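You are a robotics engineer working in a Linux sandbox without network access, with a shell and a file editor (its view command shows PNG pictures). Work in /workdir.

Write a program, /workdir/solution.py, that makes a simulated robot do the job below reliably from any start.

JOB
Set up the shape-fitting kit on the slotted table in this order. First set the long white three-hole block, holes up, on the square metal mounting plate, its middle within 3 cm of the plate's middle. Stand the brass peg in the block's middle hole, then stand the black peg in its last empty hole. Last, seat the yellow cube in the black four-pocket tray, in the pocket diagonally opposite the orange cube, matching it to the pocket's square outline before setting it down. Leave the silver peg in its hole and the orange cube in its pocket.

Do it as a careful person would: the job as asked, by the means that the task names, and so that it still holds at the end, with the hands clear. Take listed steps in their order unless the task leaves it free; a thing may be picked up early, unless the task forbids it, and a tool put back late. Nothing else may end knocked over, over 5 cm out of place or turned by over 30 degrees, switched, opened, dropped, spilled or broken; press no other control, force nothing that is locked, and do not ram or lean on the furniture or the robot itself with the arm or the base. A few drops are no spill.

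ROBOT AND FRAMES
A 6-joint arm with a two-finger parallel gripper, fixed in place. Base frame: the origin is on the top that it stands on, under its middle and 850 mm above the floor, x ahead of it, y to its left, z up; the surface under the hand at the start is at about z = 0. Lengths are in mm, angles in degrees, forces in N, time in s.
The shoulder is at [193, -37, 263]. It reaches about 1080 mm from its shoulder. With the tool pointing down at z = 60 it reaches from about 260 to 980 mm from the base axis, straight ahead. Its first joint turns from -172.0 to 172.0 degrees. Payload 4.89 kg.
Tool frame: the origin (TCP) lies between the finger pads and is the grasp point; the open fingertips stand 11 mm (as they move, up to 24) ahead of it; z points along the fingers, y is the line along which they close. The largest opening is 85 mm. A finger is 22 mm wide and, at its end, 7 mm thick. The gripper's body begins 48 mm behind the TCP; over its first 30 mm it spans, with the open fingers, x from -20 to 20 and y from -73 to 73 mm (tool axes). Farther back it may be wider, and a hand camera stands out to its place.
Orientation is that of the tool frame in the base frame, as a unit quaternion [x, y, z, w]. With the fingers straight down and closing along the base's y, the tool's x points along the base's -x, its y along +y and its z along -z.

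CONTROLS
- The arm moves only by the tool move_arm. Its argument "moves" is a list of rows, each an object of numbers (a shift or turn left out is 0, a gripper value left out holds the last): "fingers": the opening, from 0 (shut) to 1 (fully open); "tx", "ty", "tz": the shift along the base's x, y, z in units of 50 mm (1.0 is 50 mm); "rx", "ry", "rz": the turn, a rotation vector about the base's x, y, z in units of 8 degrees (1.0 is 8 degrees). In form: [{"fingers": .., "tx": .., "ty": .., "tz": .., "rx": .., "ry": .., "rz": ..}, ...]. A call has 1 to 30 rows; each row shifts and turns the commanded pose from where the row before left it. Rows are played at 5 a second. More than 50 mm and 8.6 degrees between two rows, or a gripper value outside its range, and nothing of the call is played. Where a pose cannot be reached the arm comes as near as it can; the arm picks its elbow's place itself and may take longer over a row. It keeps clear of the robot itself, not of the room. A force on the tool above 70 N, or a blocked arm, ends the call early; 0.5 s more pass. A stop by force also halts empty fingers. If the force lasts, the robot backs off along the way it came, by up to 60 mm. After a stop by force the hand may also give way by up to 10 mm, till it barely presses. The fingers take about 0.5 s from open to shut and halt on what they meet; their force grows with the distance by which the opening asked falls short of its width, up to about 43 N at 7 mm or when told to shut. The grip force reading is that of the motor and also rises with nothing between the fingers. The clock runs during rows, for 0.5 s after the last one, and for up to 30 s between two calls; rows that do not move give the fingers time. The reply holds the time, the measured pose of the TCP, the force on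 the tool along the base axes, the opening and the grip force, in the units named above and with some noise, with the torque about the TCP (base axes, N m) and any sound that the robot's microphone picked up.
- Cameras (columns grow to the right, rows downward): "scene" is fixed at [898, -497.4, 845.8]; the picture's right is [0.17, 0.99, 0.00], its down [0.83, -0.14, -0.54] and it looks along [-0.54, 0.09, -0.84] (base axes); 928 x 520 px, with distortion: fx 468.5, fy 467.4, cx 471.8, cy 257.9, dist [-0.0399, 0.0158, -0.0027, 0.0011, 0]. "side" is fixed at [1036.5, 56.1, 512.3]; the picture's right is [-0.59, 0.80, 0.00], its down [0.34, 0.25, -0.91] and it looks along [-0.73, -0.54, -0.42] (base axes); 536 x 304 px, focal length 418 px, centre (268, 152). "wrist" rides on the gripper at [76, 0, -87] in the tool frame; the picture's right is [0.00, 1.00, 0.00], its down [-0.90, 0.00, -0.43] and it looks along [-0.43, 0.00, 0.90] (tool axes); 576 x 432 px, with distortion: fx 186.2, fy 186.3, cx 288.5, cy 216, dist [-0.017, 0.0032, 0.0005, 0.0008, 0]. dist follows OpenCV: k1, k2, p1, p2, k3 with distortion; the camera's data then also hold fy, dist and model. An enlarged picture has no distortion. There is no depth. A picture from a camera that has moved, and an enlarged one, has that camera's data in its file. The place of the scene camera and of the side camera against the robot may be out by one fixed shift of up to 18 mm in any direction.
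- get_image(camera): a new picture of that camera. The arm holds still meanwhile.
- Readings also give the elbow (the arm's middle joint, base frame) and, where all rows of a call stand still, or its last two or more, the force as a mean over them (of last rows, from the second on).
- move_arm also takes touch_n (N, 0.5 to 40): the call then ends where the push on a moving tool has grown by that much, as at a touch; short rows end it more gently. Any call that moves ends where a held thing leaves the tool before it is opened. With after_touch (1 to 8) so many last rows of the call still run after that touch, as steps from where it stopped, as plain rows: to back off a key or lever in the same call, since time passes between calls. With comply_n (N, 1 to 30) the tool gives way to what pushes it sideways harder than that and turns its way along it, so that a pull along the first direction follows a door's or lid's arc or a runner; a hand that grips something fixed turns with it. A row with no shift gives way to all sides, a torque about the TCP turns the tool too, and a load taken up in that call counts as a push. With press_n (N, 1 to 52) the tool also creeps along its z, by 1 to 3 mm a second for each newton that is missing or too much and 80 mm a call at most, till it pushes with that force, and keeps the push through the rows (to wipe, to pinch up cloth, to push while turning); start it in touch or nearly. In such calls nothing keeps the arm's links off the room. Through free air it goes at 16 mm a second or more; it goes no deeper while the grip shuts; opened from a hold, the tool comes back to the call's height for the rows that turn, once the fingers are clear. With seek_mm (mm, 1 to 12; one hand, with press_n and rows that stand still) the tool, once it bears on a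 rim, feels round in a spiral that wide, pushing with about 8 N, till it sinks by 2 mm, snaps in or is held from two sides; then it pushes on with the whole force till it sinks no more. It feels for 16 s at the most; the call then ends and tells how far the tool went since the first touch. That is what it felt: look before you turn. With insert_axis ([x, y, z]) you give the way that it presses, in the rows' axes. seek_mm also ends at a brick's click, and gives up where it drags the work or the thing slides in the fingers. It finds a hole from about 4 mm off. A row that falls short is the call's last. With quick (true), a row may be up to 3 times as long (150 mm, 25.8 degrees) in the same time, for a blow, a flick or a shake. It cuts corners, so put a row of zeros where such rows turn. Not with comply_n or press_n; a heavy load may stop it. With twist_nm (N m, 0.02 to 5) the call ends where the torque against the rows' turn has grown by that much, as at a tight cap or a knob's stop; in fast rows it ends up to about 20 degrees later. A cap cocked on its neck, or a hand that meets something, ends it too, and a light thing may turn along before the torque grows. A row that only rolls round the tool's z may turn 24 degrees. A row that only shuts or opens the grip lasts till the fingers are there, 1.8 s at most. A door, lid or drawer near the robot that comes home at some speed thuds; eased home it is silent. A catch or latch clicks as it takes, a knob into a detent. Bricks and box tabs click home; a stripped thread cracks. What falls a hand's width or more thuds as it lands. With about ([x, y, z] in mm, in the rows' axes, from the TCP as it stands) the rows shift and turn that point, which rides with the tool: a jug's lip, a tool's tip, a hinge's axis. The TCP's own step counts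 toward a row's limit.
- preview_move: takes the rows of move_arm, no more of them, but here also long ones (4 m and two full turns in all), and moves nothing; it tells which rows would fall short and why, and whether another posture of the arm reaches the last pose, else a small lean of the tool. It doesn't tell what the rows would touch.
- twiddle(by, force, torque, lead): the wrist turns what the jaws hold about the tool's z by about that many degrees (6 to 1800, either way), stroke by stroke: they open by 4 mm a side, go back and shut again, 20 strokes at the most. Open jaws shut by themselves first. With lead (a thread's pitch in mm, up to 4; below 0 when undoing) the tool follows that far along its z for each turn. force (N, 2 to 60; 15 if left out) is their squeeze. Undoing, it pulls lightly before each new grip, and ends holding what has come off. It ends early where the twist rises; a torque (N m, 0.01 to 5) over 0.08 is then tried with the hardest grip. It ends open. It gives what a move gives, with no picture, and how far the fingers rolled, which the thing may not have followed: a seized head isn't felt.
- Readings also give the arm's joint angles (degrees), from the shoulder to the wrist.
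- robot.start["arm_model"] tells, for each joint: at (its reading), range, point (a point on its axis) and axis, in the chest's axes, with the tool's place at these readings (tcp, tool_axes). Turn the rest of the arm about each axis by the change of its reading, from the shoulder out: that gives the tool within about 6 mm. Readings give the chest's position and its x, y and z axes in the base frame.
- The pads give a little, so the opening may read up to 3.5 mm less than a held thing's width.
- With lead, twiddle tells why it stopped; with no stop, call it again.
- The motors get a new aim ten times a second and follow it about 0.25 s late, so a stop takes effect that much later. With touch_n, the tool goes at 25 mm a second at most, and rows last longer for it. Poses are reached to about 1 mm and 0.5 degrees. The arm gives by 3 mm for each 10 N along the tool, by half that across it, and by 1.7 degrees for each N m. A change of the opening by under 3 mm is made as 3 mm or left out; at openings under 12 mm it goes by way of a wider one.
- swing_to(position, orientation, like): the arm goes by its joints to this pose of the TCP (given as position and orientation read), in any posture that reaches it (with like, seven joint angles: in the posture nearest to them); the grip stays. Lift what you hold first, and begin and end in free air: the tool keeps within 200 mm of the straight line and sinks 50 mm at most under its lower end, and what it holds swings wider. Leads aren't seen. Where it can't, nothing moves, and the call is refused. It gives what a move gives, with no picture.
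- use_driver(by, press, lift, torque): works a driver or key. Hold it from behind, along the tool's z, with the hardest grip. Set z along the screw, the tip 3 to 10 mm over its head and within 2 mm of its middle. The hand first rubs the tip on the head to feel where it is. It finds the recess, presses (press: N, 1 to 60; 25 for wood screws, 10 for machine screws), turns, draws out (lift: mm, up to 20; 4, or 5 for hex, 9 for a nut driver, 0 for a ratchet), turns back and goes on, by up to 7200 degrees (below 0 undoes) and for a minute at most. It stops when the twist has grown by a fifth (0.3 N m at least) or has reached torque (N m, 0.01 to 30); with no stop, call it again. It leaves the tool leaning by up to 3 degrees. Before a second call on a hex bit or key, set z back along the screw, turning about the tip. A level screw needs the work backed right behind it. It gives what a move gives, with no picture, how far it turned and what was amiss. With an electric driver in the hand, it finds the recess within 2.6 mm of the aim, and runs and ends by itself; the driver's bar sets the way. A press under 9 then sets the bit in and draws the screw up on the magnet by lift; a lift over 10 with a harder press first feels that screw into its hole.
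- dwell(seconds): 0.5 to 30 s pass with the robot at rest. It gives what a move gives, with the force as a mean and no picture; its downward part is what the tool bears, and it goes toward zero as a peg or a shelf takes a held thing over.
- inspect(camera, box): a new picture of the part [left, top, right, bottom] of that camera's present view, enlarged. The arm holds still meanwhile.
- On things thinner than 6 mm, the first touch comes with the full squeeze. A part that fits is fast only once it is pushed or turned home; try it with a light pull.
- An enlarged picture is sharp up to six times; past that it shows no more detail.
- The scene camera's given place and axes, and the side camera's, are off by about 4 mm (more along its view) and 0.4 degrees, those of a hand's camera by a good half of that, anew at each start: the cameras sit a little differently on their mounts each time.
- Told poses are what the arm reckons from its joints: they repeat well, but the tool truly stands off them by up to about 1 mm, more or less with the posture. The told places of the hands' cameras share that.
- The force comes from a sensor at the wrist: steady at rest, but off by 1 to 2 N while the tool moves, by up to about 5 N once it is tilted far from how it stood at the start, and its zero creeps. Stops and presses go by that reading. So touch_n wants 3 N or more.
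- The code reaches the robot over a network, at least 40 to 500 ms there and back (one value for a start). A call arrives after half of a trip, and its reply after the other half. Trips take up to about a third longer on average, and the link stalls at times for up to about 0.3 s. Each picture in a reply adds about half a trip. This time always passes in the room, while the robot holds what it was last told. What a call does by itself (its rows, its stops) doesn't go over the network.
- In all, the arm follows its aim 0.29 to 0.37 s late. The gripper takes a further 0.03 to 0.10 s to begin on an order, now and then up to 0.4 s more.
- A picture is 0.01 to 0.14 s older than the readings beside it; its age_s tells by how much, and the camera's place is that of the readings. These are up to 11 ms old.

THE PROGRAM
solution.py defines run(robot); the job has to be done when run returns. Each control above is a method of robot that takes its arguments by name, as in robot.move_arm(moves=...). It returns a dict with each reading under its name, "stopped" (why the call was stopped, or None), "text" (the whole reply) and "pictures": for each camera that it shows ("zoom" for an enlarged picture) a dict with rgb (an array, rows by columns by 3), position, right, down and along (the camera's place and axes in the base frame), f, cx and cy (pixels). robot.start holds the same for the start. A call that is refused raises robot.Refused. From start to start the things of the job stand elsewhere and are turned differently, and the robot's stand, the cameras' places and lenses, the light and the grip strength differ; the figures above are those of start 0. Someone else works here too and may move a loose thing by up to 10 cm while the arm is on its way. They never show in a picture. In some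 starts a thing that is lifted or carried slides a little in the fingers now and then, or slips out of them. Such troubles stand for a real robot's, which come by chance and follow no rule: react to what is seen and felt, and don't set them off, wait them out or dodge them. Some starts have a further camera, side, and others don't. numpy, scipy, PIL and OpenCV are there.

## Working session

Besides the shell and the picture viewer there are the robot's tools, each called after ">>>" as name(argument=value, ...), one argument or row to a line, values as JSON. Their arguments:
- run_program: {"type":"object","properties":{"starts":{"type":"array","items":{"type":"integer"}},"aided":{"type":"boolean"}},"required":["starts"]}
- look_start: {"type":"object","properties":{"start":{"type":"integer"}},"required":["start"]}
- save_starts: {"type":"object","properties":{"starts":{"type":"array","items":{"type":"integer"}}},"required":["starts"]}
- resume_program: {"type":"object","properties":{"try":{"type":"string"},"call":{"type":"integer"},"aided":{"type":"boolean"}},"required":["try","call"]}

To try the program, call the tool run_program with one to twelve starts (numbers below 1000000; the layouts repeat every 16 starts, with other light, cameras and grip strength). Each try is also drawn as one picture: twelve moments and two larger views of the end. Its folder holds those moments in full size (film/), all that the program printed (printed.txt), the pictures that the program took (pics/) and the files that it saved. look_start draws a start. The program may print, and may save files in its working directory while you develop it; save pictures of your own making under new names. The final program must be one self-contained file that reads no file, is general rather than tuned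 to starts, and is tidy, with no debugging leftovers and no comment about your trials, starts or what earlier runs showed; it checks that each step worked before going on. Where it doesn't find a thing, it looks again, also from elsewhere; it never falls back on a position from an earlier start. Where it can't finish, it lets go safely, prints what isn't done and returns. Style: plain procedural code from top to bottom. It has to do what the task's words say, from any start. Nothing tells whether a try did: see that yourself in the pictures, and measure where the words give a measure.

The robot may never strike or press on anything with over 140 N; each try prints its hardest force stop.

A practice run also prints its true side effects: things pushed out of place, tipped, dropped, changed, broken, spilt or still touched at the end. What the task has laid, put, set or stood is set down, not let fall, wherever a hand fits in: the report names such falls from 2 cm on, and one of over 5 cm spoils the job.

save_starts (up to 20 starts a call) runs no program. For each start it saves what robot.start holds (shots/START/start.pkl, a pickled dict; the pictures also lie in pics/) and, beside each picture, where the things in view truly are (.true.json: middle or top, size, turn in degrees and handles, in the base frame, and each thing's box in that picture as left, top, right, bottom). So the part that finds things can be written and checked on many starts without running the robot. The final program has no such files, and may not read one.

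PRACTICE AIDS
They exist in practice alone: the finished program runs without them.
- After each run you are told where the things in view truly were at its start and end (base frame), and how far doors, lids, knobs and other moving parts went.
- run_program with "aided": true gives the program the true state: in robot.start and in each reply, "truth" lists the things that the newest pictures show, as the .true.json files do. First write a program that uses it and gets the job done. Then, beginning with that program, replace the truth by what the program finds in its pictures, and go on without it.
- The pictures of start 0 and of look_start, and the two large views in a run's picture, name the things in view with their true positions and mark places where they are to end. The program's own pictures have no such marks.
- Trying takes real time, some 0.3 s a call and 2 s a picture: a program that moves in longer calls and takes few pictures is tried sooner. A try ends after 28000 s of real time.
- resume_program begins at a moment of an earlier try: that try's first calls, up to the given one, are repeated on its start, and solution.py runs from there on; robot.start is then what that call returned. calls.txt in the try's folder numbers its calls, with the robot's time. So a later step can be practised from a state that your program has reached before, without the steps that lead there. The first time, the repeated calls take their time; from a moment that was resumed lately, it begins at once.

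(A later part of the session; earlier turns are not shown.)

View /workdir/pics/m0.png

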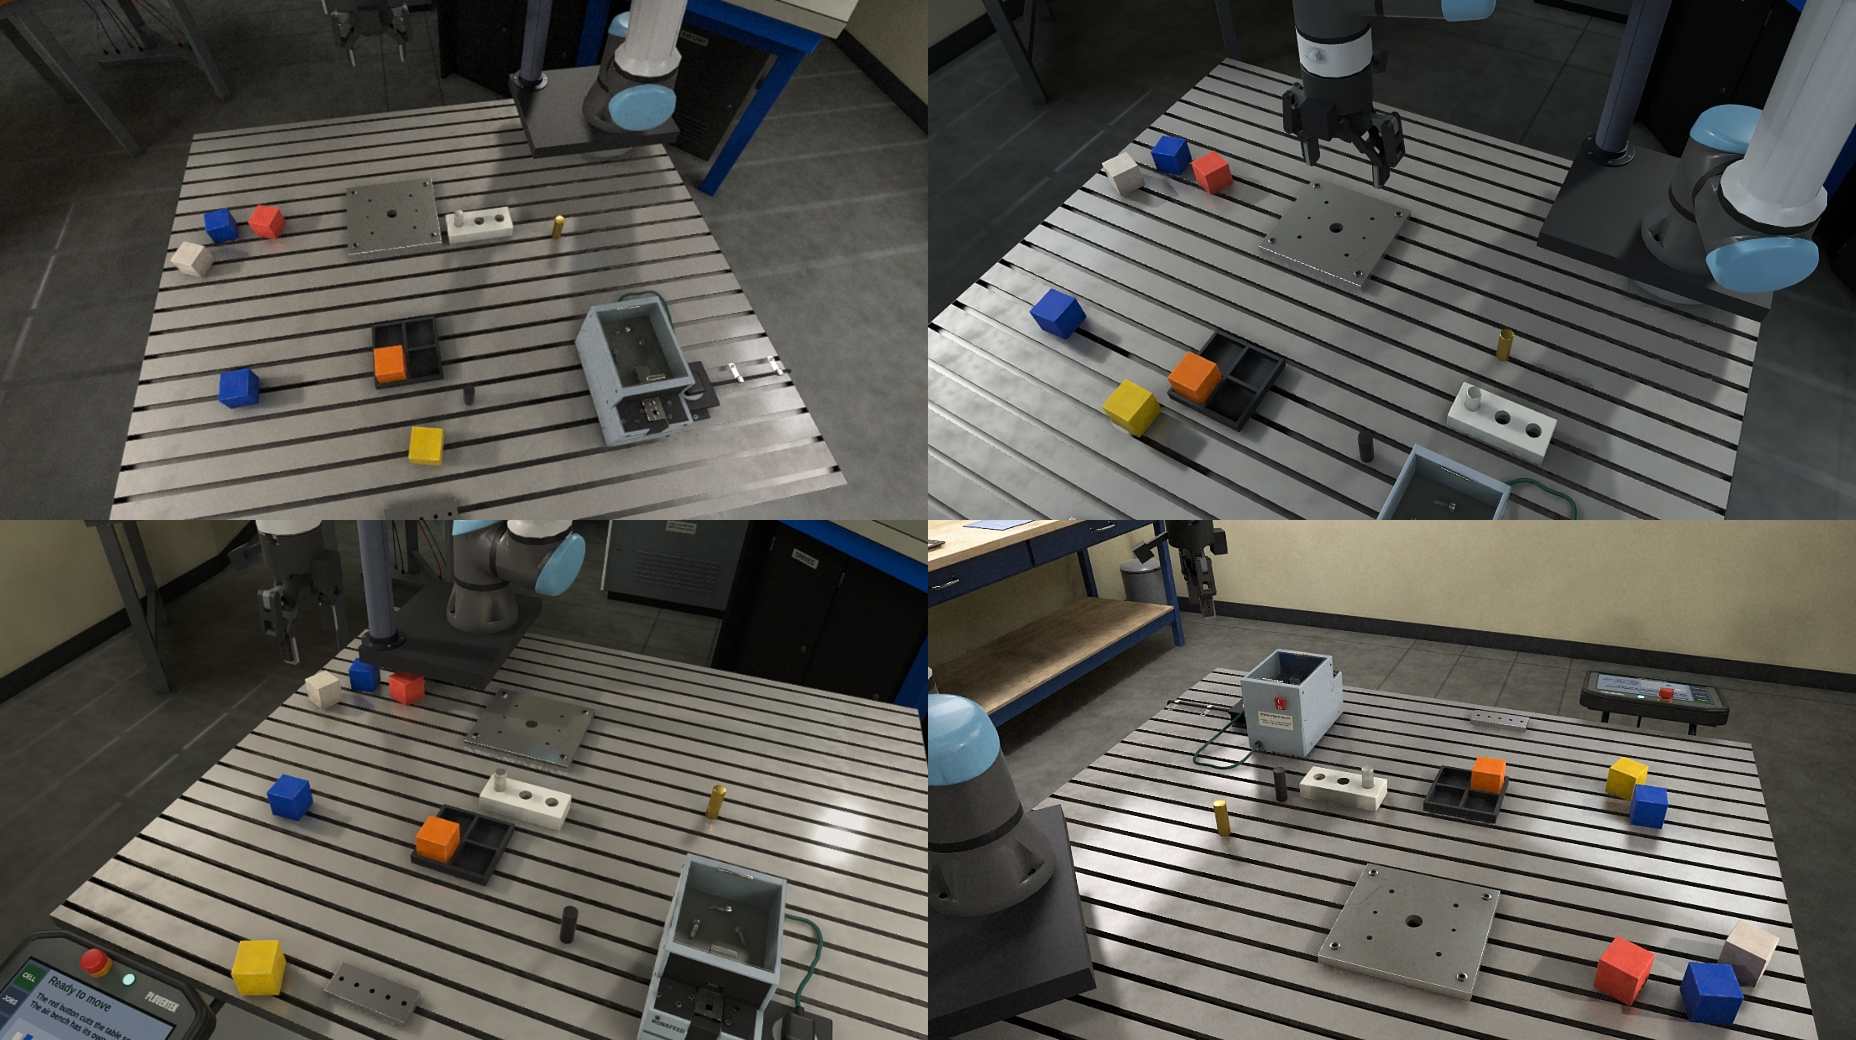

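View /workdir/pics/m1.png

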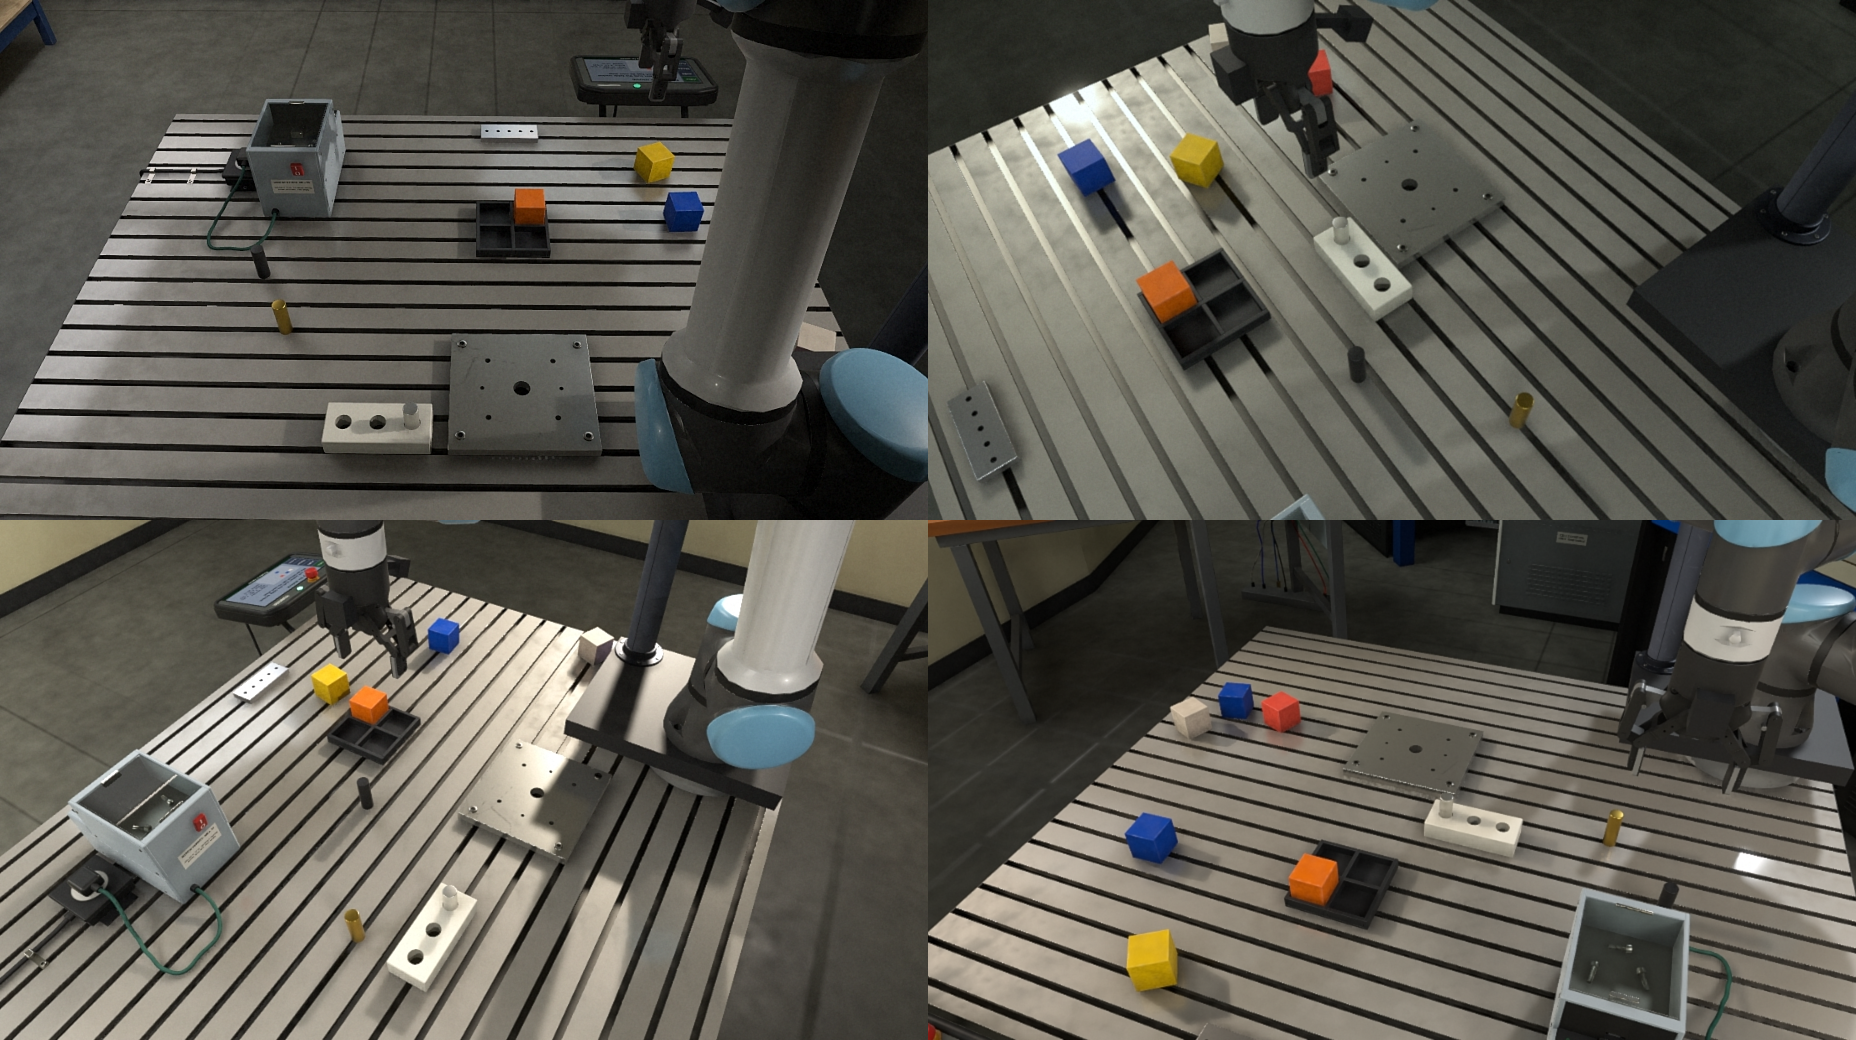

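View /workdir/pics/m2.png

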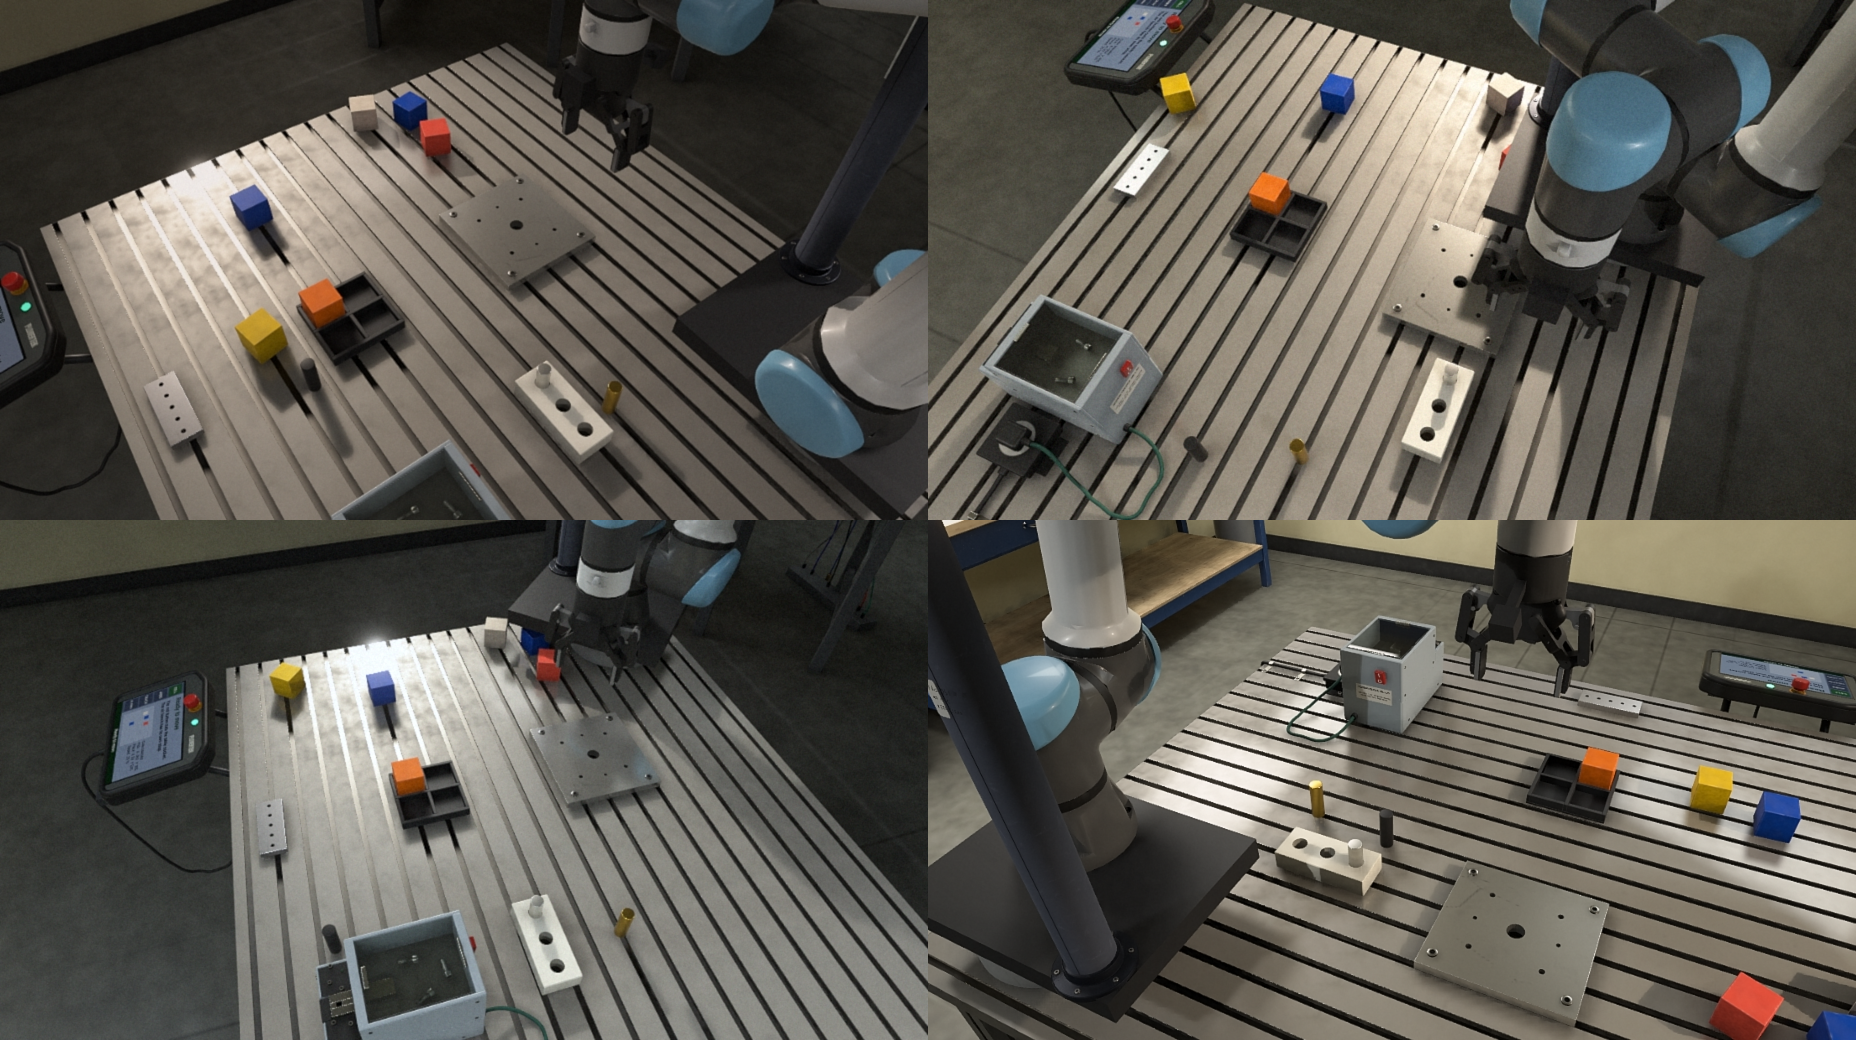

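View /workdir/pics/m3.png

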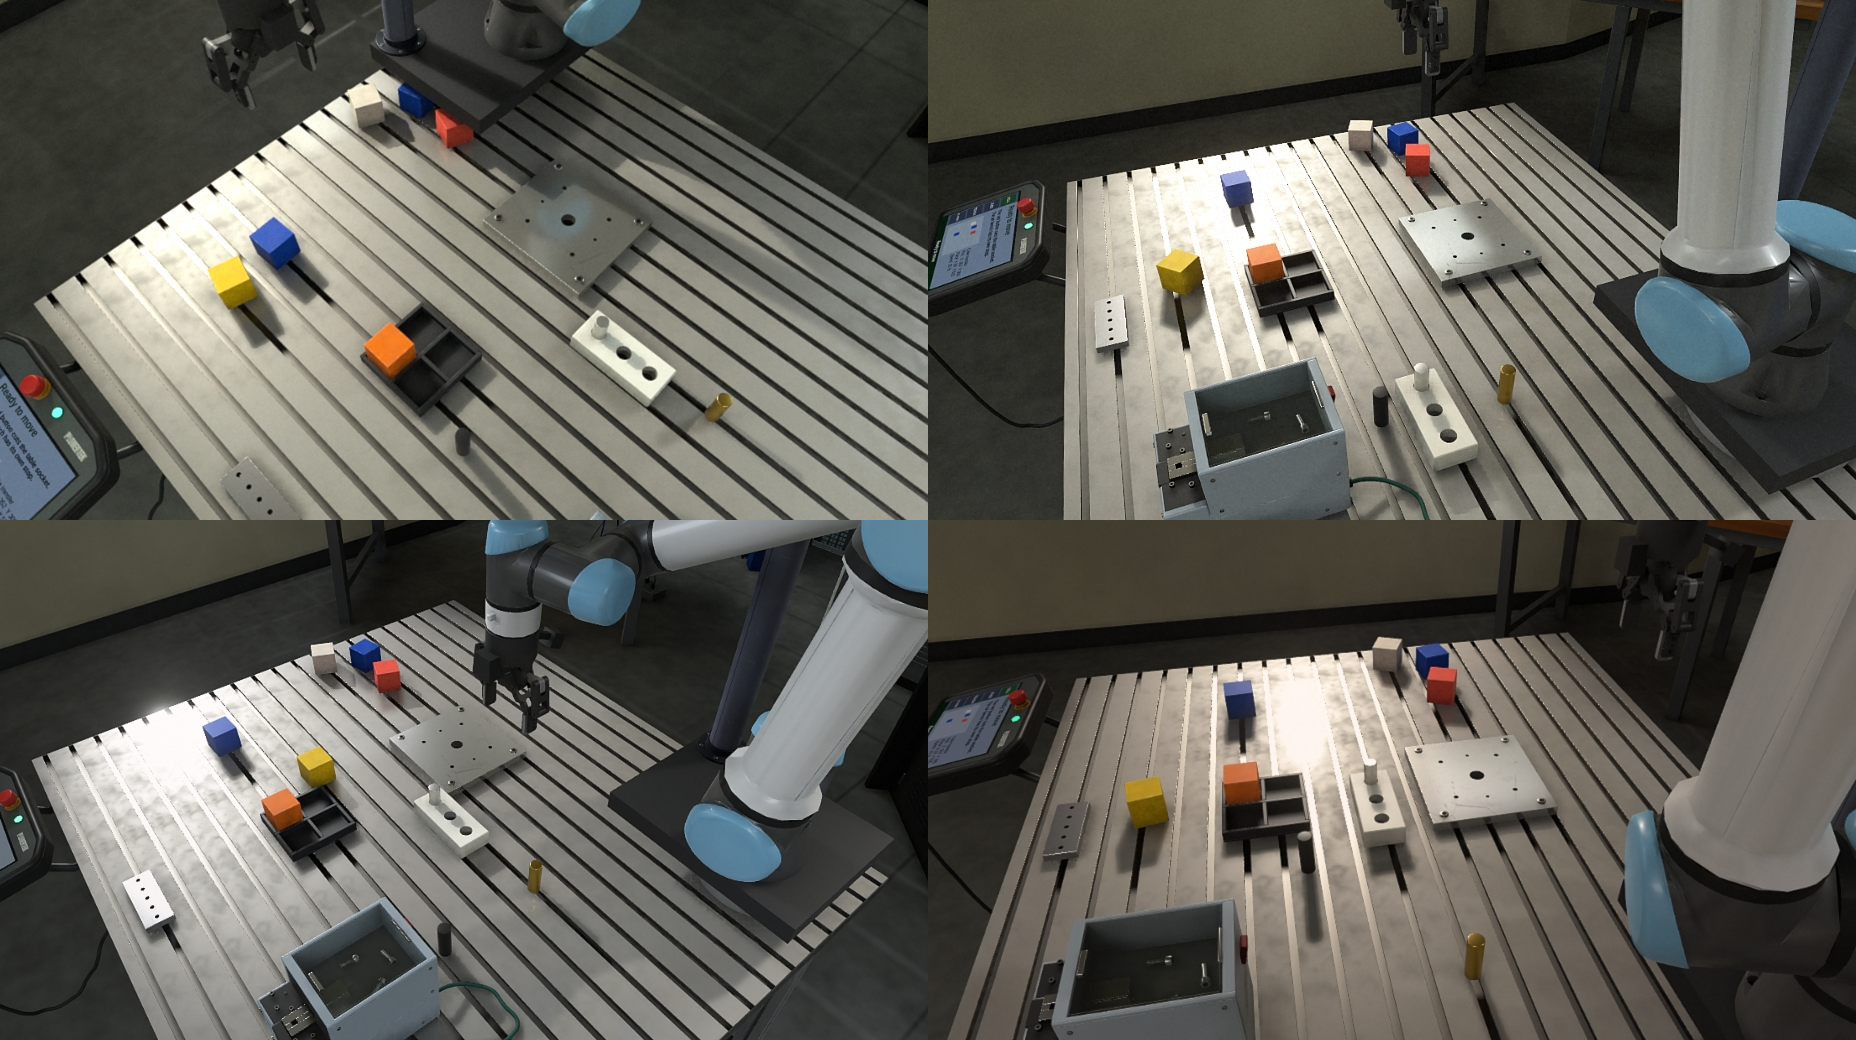

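```bash
cd /workdir; cat > solution.py <<'EOF'
import numpy as np, pickle, time
from scipy.spatial.transform import Rotation as Rot

def down(yaw):
    return Rot.from_euler('z', yaw, degrees=True) * Rot.from_quat([0,1,0,0])

def rows_to(p0, R0, p1, R1, step=45., turn=8.):
    d = np.asarray(p1,float) - p0
    rv = np.degrees((R1*R0.inv()).as_rotvec())
    n = int(max(1, np.ceil(np.linalg.norm(d)/step), np.ceil(np.linalg.norm(rv)/turn)))
    return [dict(tx=d[0]/n/50, ty=d[1]/n/50, tz=d[2]/n/50, rx=rv[0]/n/8, ry=rv[1]/n/8, rz=rv[2]/n/8) for _ in range(n)]

def run(robot):
    st = robot.start
    T = {t['name']: t for t in st['truth']} if isinstance(st['truth'], list) else st['truth']
    print(type(st['truth']), list(T))
    cur = [st]
    def go(p, R):
        r = cur[0]
        rows = rows_to(np.array(r['position']), Rot.from_quat(r['orientation']), p, R)
        while rows:
            r = robot.move_arm(moves=rows[:30]); rows = rows[30:]
        cur[0] = r
        print('go', np.round(p,1), '->', r['text'].replace('\n',' | '), list(r.get('pictures',{})), list(r))
        return r
    r = robot.preview_move(moves=[dict(tx=10)]); print(r)
    r = robot.preview_move(moves=[dict(tx=18)]); print(r)
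    r = robot.preview_move(moves=[dict(tx=1, rz=20)]); print(r)
    r = robot.inspect(camera='scene', box=[330,160,600,290]); print(r['text'], {k:(v if k!='rgb' else v.shape) for k,v in r['pictures']['zoom'].items()})
    r = robot.inspect(camera='scene', box=[0,0,464,260]); print(r['text'], {k:(v if k!='rgb' else v.shape) for k,v in r['pictures']['zoom'].items()})
    r = robot.inspect(camera='scene', box=[400,300,500,400]); print(r['text'], {k:(v if k!='rgb' else v.shape) for k,v in r['pictures']['zoom'].items()})
    for name, p in [('plate',[215,-551]),('block',[278,-364]),('brass',[325,-200]),('black',[653,-449]),('tray',[545,-550]),('cube',[724,-532])]:
        r = cur[0]
        go([r['position'][0], r['position'][1], 250], down(0))
        go([p[0]+30,p[1],250], down(0))
        go([p[0]+30,p[1],150], down(0))
        r = robot.get_image(camera='wrist'); print(r['text'], list(r))
        r = robot.inspect(camera='wrist', box=[168,70,408,250]); print(r['text'], {k:(v if k!='rgb' else v.shape) for k,v in r['pictures']['zoom'].items()})
    print(robot.dwell(seconds=1)['text'])
EOF
```

```text
(no output)
```

>>> run_program(
  starts=[0],
  aided=true,
)

```text
start 0: the program ran to its end; ended at 35 s after 37 calls; force stops 0; side effects: none; picture: runs/002_start0/film.png
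truly, at the start (base frame, mm): peg block middle [278.0, -364.0, 15.0], turned 90.0 degrees; mounting plate top [215.0, -551.0, 15.0], turned 90.0 degrees; brass peg middle [325.0, -200.0, 30.0], turned 90.0 degrees; peg block's middle hole top [278.0, -364.0, 5.0], turned 90.0 degrees; plastic peg middle [653.0, -449.0, 30.0], turned -37.0 degrees; peg block's right hole top [278.0, -319.0, 5.0], turned 90.0 degrees; yellow cube middle [724.0, -532.0, 25.0], turned -13.0 degrees; pallet's back right pocket top [516.0, -520.0, 4.0], turned 90.0 degrees; aluminium peg middle [278.0, -409.0, 35.0], turned 90.0 degrees; red cube middle [202.0, -824.0, 25.0], turned 68.0 degrees
truly, at the end (base frame, mm): peg block middle [278.0, -364.0, 15.0], turned 90.0 degrees; mounting plate top [215.0, -551.0, 15.0], turned 90.0 degrees; brass peg middle [325.0, -200.0, 30.0], turned 90.0 degrees; peg block's middle hole top [278.0, -364.0, 5.0], turned 90.0 degrees; plastic peg middle [653.0, -449.0, 30.0], turned -37.0 degrees; peg block's right hole top [278.0, -319.0, 5.0], turned 90.0 degrees; yellow cube middle [724.0, -532.0, 25.0], turned -13.0 degrees; pallet's back right pocket top [516.0, -520.0, 4.0], turned 90.0 degrees; drilled aluminium bar middle [829.0, -554.0, 6.0], turned 90.0 degrees; orange cube middle [575.0, -579.0, 29.0], turned 90.0 degrees; cube pallet middle [545.0, -550.0, 9.0], turned 90.0 degrees; socket screw middle [654.0, -201.0, 104.0], turned 95.0 degrees; hopper lid middle [653.0, -171.0, 148.0], turned to -0.0 degrees (shut 0.0, open 110.0); screw feeder middle [670.0, -171.0, 75.0], turned 90.0 degrees; blue cube middle [575.0, -849.0, 25.0], turned 93.0 degrees; socket screw middle [610.0, -176.0, 104.0], turned 173.0 degrees
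truly, parts that move: hopper lid turns from 0 (shut) to 110 (open) degrees: -0 at the start, -0 to -0 on the way, -0 at the end; feeder power switch turns from -12 (shut) to 12 (open) degrees: -12 at the start, -12 to -12 on the way, -12 at the end; pendant power button slides from 0 (shut) to 2 (open) mm: -0 at the start, -0 to -0 on the way, -0 at the end
ol's z of: [230.0, -110.0] | chest position: [-0.0, 0.0, 263.2] | chest axes: [[1.0, 0.0, 0.0], [0.0, 1.0, 0.0], [0.0, 0.0, 1.0]] [] ['stopped', 'text', 'clock', 'position', 'orientation', 'ft_force', 'torque', 'finger_gap', 'grip_force', 'joint angles', 'elbow', "joints allow a turn about the tool's z of", 'chest position', 'chest axes', 'truth', 'pictures']
go [ 754 -532  250] -> clock: 30.6 | position: [753.2, -532.8, 250.5] | orientation: [0.005, 1.0, -0.001, 0.001] | ft_force: [0.4, -0.4, -0.1] | torque: [0.05, 0.05, -0.01] | finger_gap: 85.3 | grip_force: 0.0 | joint angles: [-46.4, 61.1, 0.0, 25.4, 86.7, 90.0, -45.9] | elbow: [322.2, -264.0, 469.1] | joints allow a turn about the tool's z of: [220.0, -130.0] | chest position: [-0.0, 0.0, 263.2] | chest axes: [[1.0, 0.0, 0.0], [0.0, 1.0, 0.0], [0.0, 0.0, 1.0]] [] ['stopped', 'text', 'clock', 'position', 'orientation', 'ft_force', 'torque', 'finger_gap', 'grip_force', 'joint angles', 'elbow', "joints allow a turn about the tool's z of", 'chest position', 'chest axes', 'truth', 'pictures']
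go [ 754 -532  150] -> clock: 32.8 | position: [755.5, -530.8, 149.2] | orientation: [-0.004, 1.0, 0.001, -0.001] | ft_force: [0.2, 0.0, 0.4] | torque: [-0.01, 0.01, -0.01] | finger_gap: 85.3 | grip_force: 0.0 | joint angles: [-46.2, 62.9, 0.0, 36.6, 99.4, 90.0, -46.7] | elbow: [327.0, -267.9, 456.0] | joints allow a turn about the tool's z of: [220.0, -120.0] | chest position: [-0.0, 0.0, 263.2] | chest axes: [[1.0, 0.0, 0.0], [0.0, 1.0, 0.0], [0.0, 0.0, 1.0]] [] ['stopped', 'text', 'clock', 'position', 'orientation', 'ft_force', 'torque', 'finger_gap', 'grip_force', 'joint angles', 'elbow', "joints allow a turn about the tool's z of", 'chest position', 'chest axes', 'truth', 'pictures']
taken ['stopped', 'text', 'taken', 'truth', 'pictures']
2.36 times; it has an f, cx and cy of its own {'position': array([ 679.4, -532. ,  236.3]), 'right': array([-0.008 ,  1.    ,  0.0012]), 'down': array([0.9036, 0.0067, 0.4283]), 'along': array([ 0.4283,  0.0044, -0.9036]), 'f': 440.1, 'cx': 289.7, 'cy': 352.5, 'age_s': 0.04, 'rgb': (435, 576, 3)}
clock: 34.7
position: [755.5, -530.7, 149.3]
orientation: [-0.004, 1.0, 0.001, 0.0]
ft_force: [0.1, 0.3, 0.1]
mean force: [0.27, 0.1, 0.34]
torque: [-0.04, 0.0, -0.01]
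finger_gap: 85.3
grip_force: 0.0
joint angles: [-46.2, 62.9, 0.0, 36.6, 99.4, 90.0, -46.7]
elbow: [327.0, -268.0, 457.1]
chest position: [-0.0, 0.0, 263.2]
chest axes: [[1.0, 0.0, 0.0], [0.0, 1.0, 0.0], [0.0, 0.0, 1.0]]
```

```bash
cd /workdir/runs/002_start0; ls . pics; head -c 6000 printed.txt; echo; echo ....; grep '^go' printed.txt | cut -c1-150; head -5 calls.txt
```

```text
.:
calls.txt
film
film.png
pics
printed.txt
solution.py

pics:
000_scene.json
000_scene.png
000_side.json
000_side.png
000_wrist.json
000_wrist.png
004_zoom.json
004_zoom.png
005_zoom.json
005_zoom.png
006_zoom.json
006_zoom.png
011_wrist.json
011_wrist.png
012_zoom.json
012_zoom.png
017_wrist.json
017_wrist.png
018_zoom.json
018_zoom.png
022_wrist.json
022_wrist.png
023_zoom.json
023_zoom.png
028_wrist.json
028_wrist.png
029_zoom.json
029_zoom.png
034_wrist.json
034_wrist.png
035_zoom.json
035_zoom.png
040_wrist.json
040_wrist.png
041_zoom.json
041_zoom.png
<class 'list'> ['peg block', 'mounting plate', 'brass peg', "peg block's middle hole", 'plastic peg', "peg block's right hole", 'yellow cube', "pallet's back right pocket", 'aluminium peg', 'red cube']
{'stopped': None, 'text': 'every row is in reach', 'every row is in reach': '', 'truth': [{'name': 'peg block', 'centre': [278.0, -364.0, 15.0], 'size': [140.0, 60.0, 30.0], 'yaw': 90.0, 'tilt': 0, 'foot_top_z': [0.0, 30.0]}, {'name': 'mounting plate', 'top': [215.0, -551.0, 15.0], 'size': [150.0, 140.0], 'yaw': 90.0}, {'name': 'brass peg', 'centre': [325.0, -200.0, 30.0], 'size': [20.0, 20.0, 60.0], 'yaw': 90.0, 'tilt': 0, 'foot_top_z': [0.0, 60.0]}, {'name': "peg block's middle hole", 'top': [278.0, -364.0, 5.0], 'size': [22.0, 22.0], 'yaw': 90.0}, {'name': 'plastic peg', 'centre': [653.0, -449.0, 30.0], 'size': [20.0, 20.0, 60.0], 'yaw':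 -37.0, 'tilt': 0, 'foot_top_z': [0.0, 60.0]}, {'name': "peg block's right hole", 'top': [278.0, -319.0, 5.0], 'size': [22.0, 22.0], 'yaw': 90.0}, {'name': 'yellow cube', 'centre': [724.0, -532.0, 25.0], 'size': [50.0, 50.0, 50.0], 'yaw': -13.0, 'tilt': 0, 'foot_top_z': [0.0, 50.0]}, {'name': "pallet's back right pocket", 'top': [516.0, -520.0, 4.0], 'size': [53.0, 53.0], 'yaw': 90.0}, {'name': 'aluminium peg', 'centre': [278.0, -409.0, 35.0], 'size': [20.0, 20.0, 60.0], 'yaw': 90.0, 'tilt': 0, 'foot_top_z': [5.0, 65.0]}, {'name': 'red cube', 'centre': [202.0, -824.0, 25.0], 'size': [50.0, 50.0, 50.0], 'yaw': 68.0, 'tilt': 0, 'foot_top_z': [0.0, 50.0]}], 'pictures': {}}
{'stopped': None, 'text': 'would fall short: row 1 (row 1: joint 3 at its end (1 is at the shoulder); short by 188.0 mm and 0.0 degrees; no clear posture reaches the last pose from here)', 'would fall short': 'row 1 (row 1: joint 3 at its end (1 is at the shoulder); short by 188.0 mm and 0.0 degrees; no clear posture reaches the last pose from here)', 'truth': [{'name': 'peg block', 'centre': [278.0, -364.0, 15.0], 'size': [140.0, 60.0, 30.0], 'yaw': 90.0, 'tilt': 0, 'foot_top_z': [0.0, 30.0]}, {'name': 'mounting plate', 'top': [215.0, -551.0, 15.0], 'size': [150.0, 140.0], 'yaw': 90.0}, {'name': 'brass peg', 'centre': [325.0, -200.0, 30.0], 'size': [20.0, 20.0, 60.0], 'yaw': 90.0, 'tilt': 0, 'foot_top_z': [0.0, 60.0]}, {'name': "peg block's middle hole", 'top': [278.0, -364.0, 5.0], 'size': [22.0, 22.0], 'yaw': 90.0}, {'name': 'plastic peg', 'centre': [653.0, -449.0, 30.0], 'size': [20.0, 20.0, 60.0], 'yaw': -37.0, 'tilt': 0, 'foot_top_z': [0.0, 60.0]}, {'name': "peg block's right hole", 'top': [278.0, -319.0, 5.0], 'size': [22.0, 22.0], 'yaw': 90.0}, {'name': 'yellow cube', 'centre': [724.0, -532.0, 25.0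], 'size': [50.0, 50.0, 50.0], 'yaw': -13.0, 'tilt': 0, 'foot_top_z': [0.0, 50.0]}, {'name': "pallet's back right pocket", 'top': [516.0, -520.0, 4.0], 'size': [53.0, 53.0], 'yaw': 90.0}, {'name': 'aluminium peg', 'centre': [278.0, -409.0, 35.0], 'size': [20.0, 20.0, 60.0], 'yaw': 90.0, 'tilt': 0, 'foot_top_z': [5.0, 65.0]}, {'name': 'red cube', 'centre': [202.0, -824.0, 25.0], 'size': [50.0, 50.0, 50.0], 'yaw': 68.0, 'tilt': 0, 'foot_top_z': [0.0, 50.0]}], 'pictures': {}}
{'stopped': None, 'text': 'would fall short: row 1 (row 1: joint 6 at its end (1 is at the shoulder); short by 26.0 mm and 87.0 degrees; another posture of the arm reaches the last pose)', 'would fall short': 'row 1 (row 1: joint 6 at its end (1 is at the shoulder); short by 26.0 mm and 87.0 degrees; another posture of the arm reaches the last pose)', 'truth': [{'name': 'peg block', 'centre': [278.0, -364.0, 15.0], 'size': [140.0, 60.0, 30.0], 'yaw': 90.0, 'tilt': 0, 'foot_top_z': [0.0, 30.0]}, {'name': 'mounting plate', 'top': [215.0, -551.0, 15.0], 'size': [150.0, 140.0], 'yaw': 90.0}, {'name': 'brass peg', 'centre': [325.0, -200.0, 30.0], 'size': [20.0, 20.0, 60.0], 'yaw': 90.0, 'tilt': 0, 'foot_top_z': [0.0, 60.0]}, {'name': "peg block's middle hole", 'top': [278.0, -364.0, 5.0], 'size': [22.0, 22.0], 'yaw': 90.0}, {'name': 'plastic peg', 'centre': [653.0, -449.0, 30.0], 'size': [20.0, 20.0, 60.0], 'yaw': -37.0, 'tilt': 0, 'foot_top_z': [0.0, 60.0]}, {'name': "peg block's right hole", 'top': [278.0, -319.0, 5.0], 'size': [22.0, 22.0], 'yaw': 90.0}, {'name': 'yellow cube', 'centre': [724.0, -532.0, 25.0], 'size': [50.0, 50.0, 50.0], 'yaw': -13.0, 'tilt': 0, 'foot_top_z': [0.0, 50.0]}, {'name': "pallet's back right pocket", 'top': [516.0, -520.0, 4.0], 'size': [53.0, 53.0], 'yaw': 90.0}, {'name': 'aluminium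 peg', 'centre': [278.0, -409.0, 35.0], 'size': [20.0, 20.0, 60.0], 'yaw': 90.0, 'tilt': 0, 'foot_top_z': [5.0, 65.0]}, {'name': 'red cube', 'centre': [202.0, -824.0, 25.0], 'size': [50.0, 50.0, 50.0], 'yaw': 68.0, 'tilt': 0, 'foot_top_z': [0.0, 50.0]}], 'pictures': {}}
3.42 times; it has an f, cx and cy of its own {'position': array([ 898. , -497.4,  845.8]), 'right': array([0.1674, 0.9859, 0.    ]), 'down': array([ 0.8272, -0.1404, -0.5441]), 'along': array([-0.5364,  0.0911, -0.8391]), 'f': 1603.9, 'cx': 487.9, 'cy': 371.9, 'age_s': 0.048, 'rgb': (518, 928, 3)}
1.94 times; it has an f, cx and cy of its own {'position': array([ 898. , -497.4,  845.8]), 'right': array([0.1674, 0.9859, 0.    ]), 'down': array([ 0.8272, -0.1404, -0.5441]), 'along': array([-0.5364,  0.0911, -0.8391]), 'f': 910.4, 'cx': 943.1, 'cy': 511.3, 'age_s': 0.025, 'rgb': (518, 928, 3)}
5.12 times; it has an f, cx and cy of its own {'position': array([ 898. , -497.4,  845.8]), 'right': array([0.1674, 0.9859, 0.    ]), 'down': array([ 0.8272, -0.1404, -0.5441]), 'along': array([-0.5364,  0.0911, -0.8391]), 'f': 2399.6, 'cx': 576.5, 'cy': -216.6, 'age_s': 0.035, 'rgb': (518, 928, 3)}
go [  52.6 -529.   250. ] -> clock: 2.2 | position: [52.2, -528.9, 250.0] | orientation: [0.0, 1.0, 0.0, 0.0] | ft_force: [0.2, -0.5, -0.1] | torque: [0.07, 0.03, 0.0] | finger_gap: 85.3 | grip_force: 0.0 | joint angles: [-105.5, 9.4, 0.0, 109.7, 119.0, 90.0, -105.6] | elbow: [48.1, -68.1, 682.0] | joints allow a turn about the tool's z of: [280.0, -70.0] | chest pos
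....
go [  52.6 -529.   250. ] -> clock: 2.2 | position: [52.2, -528.9, 250.0] | orientation: [0.0, 1.0, 0.0, 0.0] | ft_force: [0.2, -0.5, -0.1] | torque: 
go [ 245 -551  250] -> clock: 4.9 | position: [245.0, -551.2, 249.9] | orientation: [0.0, 1.0, 0.0, 0.0] | ft_force: [0.2, 0.4, -0.4] | torque: [-0.05
go [ 245 -551  150] -> clock: 6.4 | position: [244.5, -550.8, 150.1] | orientation: [0.0, 1.0, 0.0, 0.0] | ft_force: [-0.1, -0.6, -0.5] | torque: [0.0
go [ 244.5 -550.8  250. ] -> clock: 8.8 | position: [245.4, -551.6, 250.2] | orientation: [0.0, 1.0, 0.0, 0.0] | ft_force: [0.8, -0.1, -0.7] | torque:
go [ 308 -364  250] -> clock: 10.5 | position: [307.6, -363.8, 249.5] | orientation: [0.0, 1.0, -0.002, 0.0] | ft_force: [0.1, -0.6, 0.5] | torque: [0
go [ 308 -364  150] -> clock: 11.8 | position: [308.1, -363.7, 150.6] | orientation: [0.0, 1.0, 0.001, 0.0] | ft_force: [-0.2, 0.0, 0.1] | torque: [0.
go [ 308.1 -363.7  250. ] -> clock: 13.5 | position: [307.9, -364.0, 249.9] | orientation: [0.0, 1.0, -0.001, 0.0] | ft_force: [0.1, -0.1, 0.3] | torq
go [ 355 -200  250] -> clock: 15.0 | position: [354.6, -199.7, 248.8] | orientation: [0.0, 1.0, 0.001, -0.001] | ft_force: [0.4, -0.2, -0.1] | torque:
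go [ 355 -200  150] -> clock: 16.3 | position: [355.2, -200.1, 151.0] | orientation: [0.0, 1.0, 0.002, 0.001] | ft_force: [1.0, 0.2, 0.2] | torque: [-
go [ 355.2 -200.1  250. ] -> clock: 17.9 | position: [355.5, -199.9, 250.2] | orientation: [0.0, 1.0, 0.0, 0.002] | ft_force: [0.0, -0.1, -0.4] | torq
go [ 683 -449  250] -> clock: 20.7 | position: [683.5, -449.9, 249.9] | orientation: [0.0, 1.0, -0.001, -0.003] | ft_force: [0.1, -0.4, -0.2] | torque
go [ 683 -449  150] -> clock: 21.9 | position: [682.7, -448.8, 150.3] | orientation: [0.0, 1.0, -0.003, 0.001] | ft_force: [-0.2, 0.0, 0.4] | torque: 
go [ 682.7 -448.8  250. ] -> clock: 23.6 | position: [682.8, -448.8, 249.7] | orientation: [0.0, 1.0, 0.002, 0.002] | ft_force: [-0.1, -0.7, -0.2] | t
go [ 575 -550  250] -> clock: 25.3 | position: [575.0, -550.1, 250.3] | orientation: [0.0, 1.0, 0.001, 0.0] | ft_force: [-0.1, -0.3, 0.4] | torque: [0
go [ 575 -550  150] -> clock: 26.6 | position: [575.3, -549.7, 149.3] | orientation: [-0.001, 1.0, 0.001, -0.001] | ft_force: [0.4, -0.3, 0.5] | torqu
go [ 575.3 -549.7  250. ] -> clock: 28.2 | position: [575.2, -549.7, 251.0] | orientation: [-0.001, 1.0, 0.0, -0.001] | ft_force: [-0.2, -0.3, -0.4] |
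go [ 754 -532  250] -> clock: 30.6 | position: [753.2, -532.8, 250.5] | orientation: [0.005, 1.0, -0.001, 0.001] | ft_force: [0.4, -0.4, -0.1] | torqu
go [ 754 -532  150] -> clock: 32.8 | position: [755.5, -530.8, 149.2] | orientation: [-0.004, 1.0, 0.001, -0.001] | ft_force: [0.2, 0.0, 0.4] | torque
1 0.3 s preview_move
2 0.4 s preview_move
3 0.5 s preview_move
4 0.6 s inspect
5 0.8 s inspect
```

```bash
cd /workdir; cat > mont.py <<'EOF'
import sys, numpy as np
from PIL import Image, ImageDraw
def mont(files, out, cols=3, scale=1.0):
    ims=[Image.open(f).convert('RGB') for f in files]
    ims=[i.resize((int(i.width*scale),int(i.height*scale))) for i in ims]
    w=max(i.width for i in ims); h=max(i.height for i in ims)
    rows=(len(ims)+cols-1)//cols
    M=Image.new('RGB',(w*cols,h*rows))
    for k,(i,f) in enumerate(zip(ims,files)):
        ImageDraw.Draw(i).text((3,3),'/'.join(f.split('/')[-3:]).replace('pics/',''),fill=(0,255,0))
        M.paste(i,((k%cols)*w,(k//cols)*h))
    M.save(out)
if __name__=='__main__':
    mont(sys.argv[4:], sys.argv[1], int(sys.argv[2]), float(sys.argv[3]))
EOF
P=runs/002_start0/pics; python3 mont.py pics/a.png 3 1 $P/0{11,17,22,28,34,40}_wrist.png; python3 mont.py pics/b.png 3 1 $P/0{12,18,23,29,35,41}_zoom.png
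```

```text
(no output)
```

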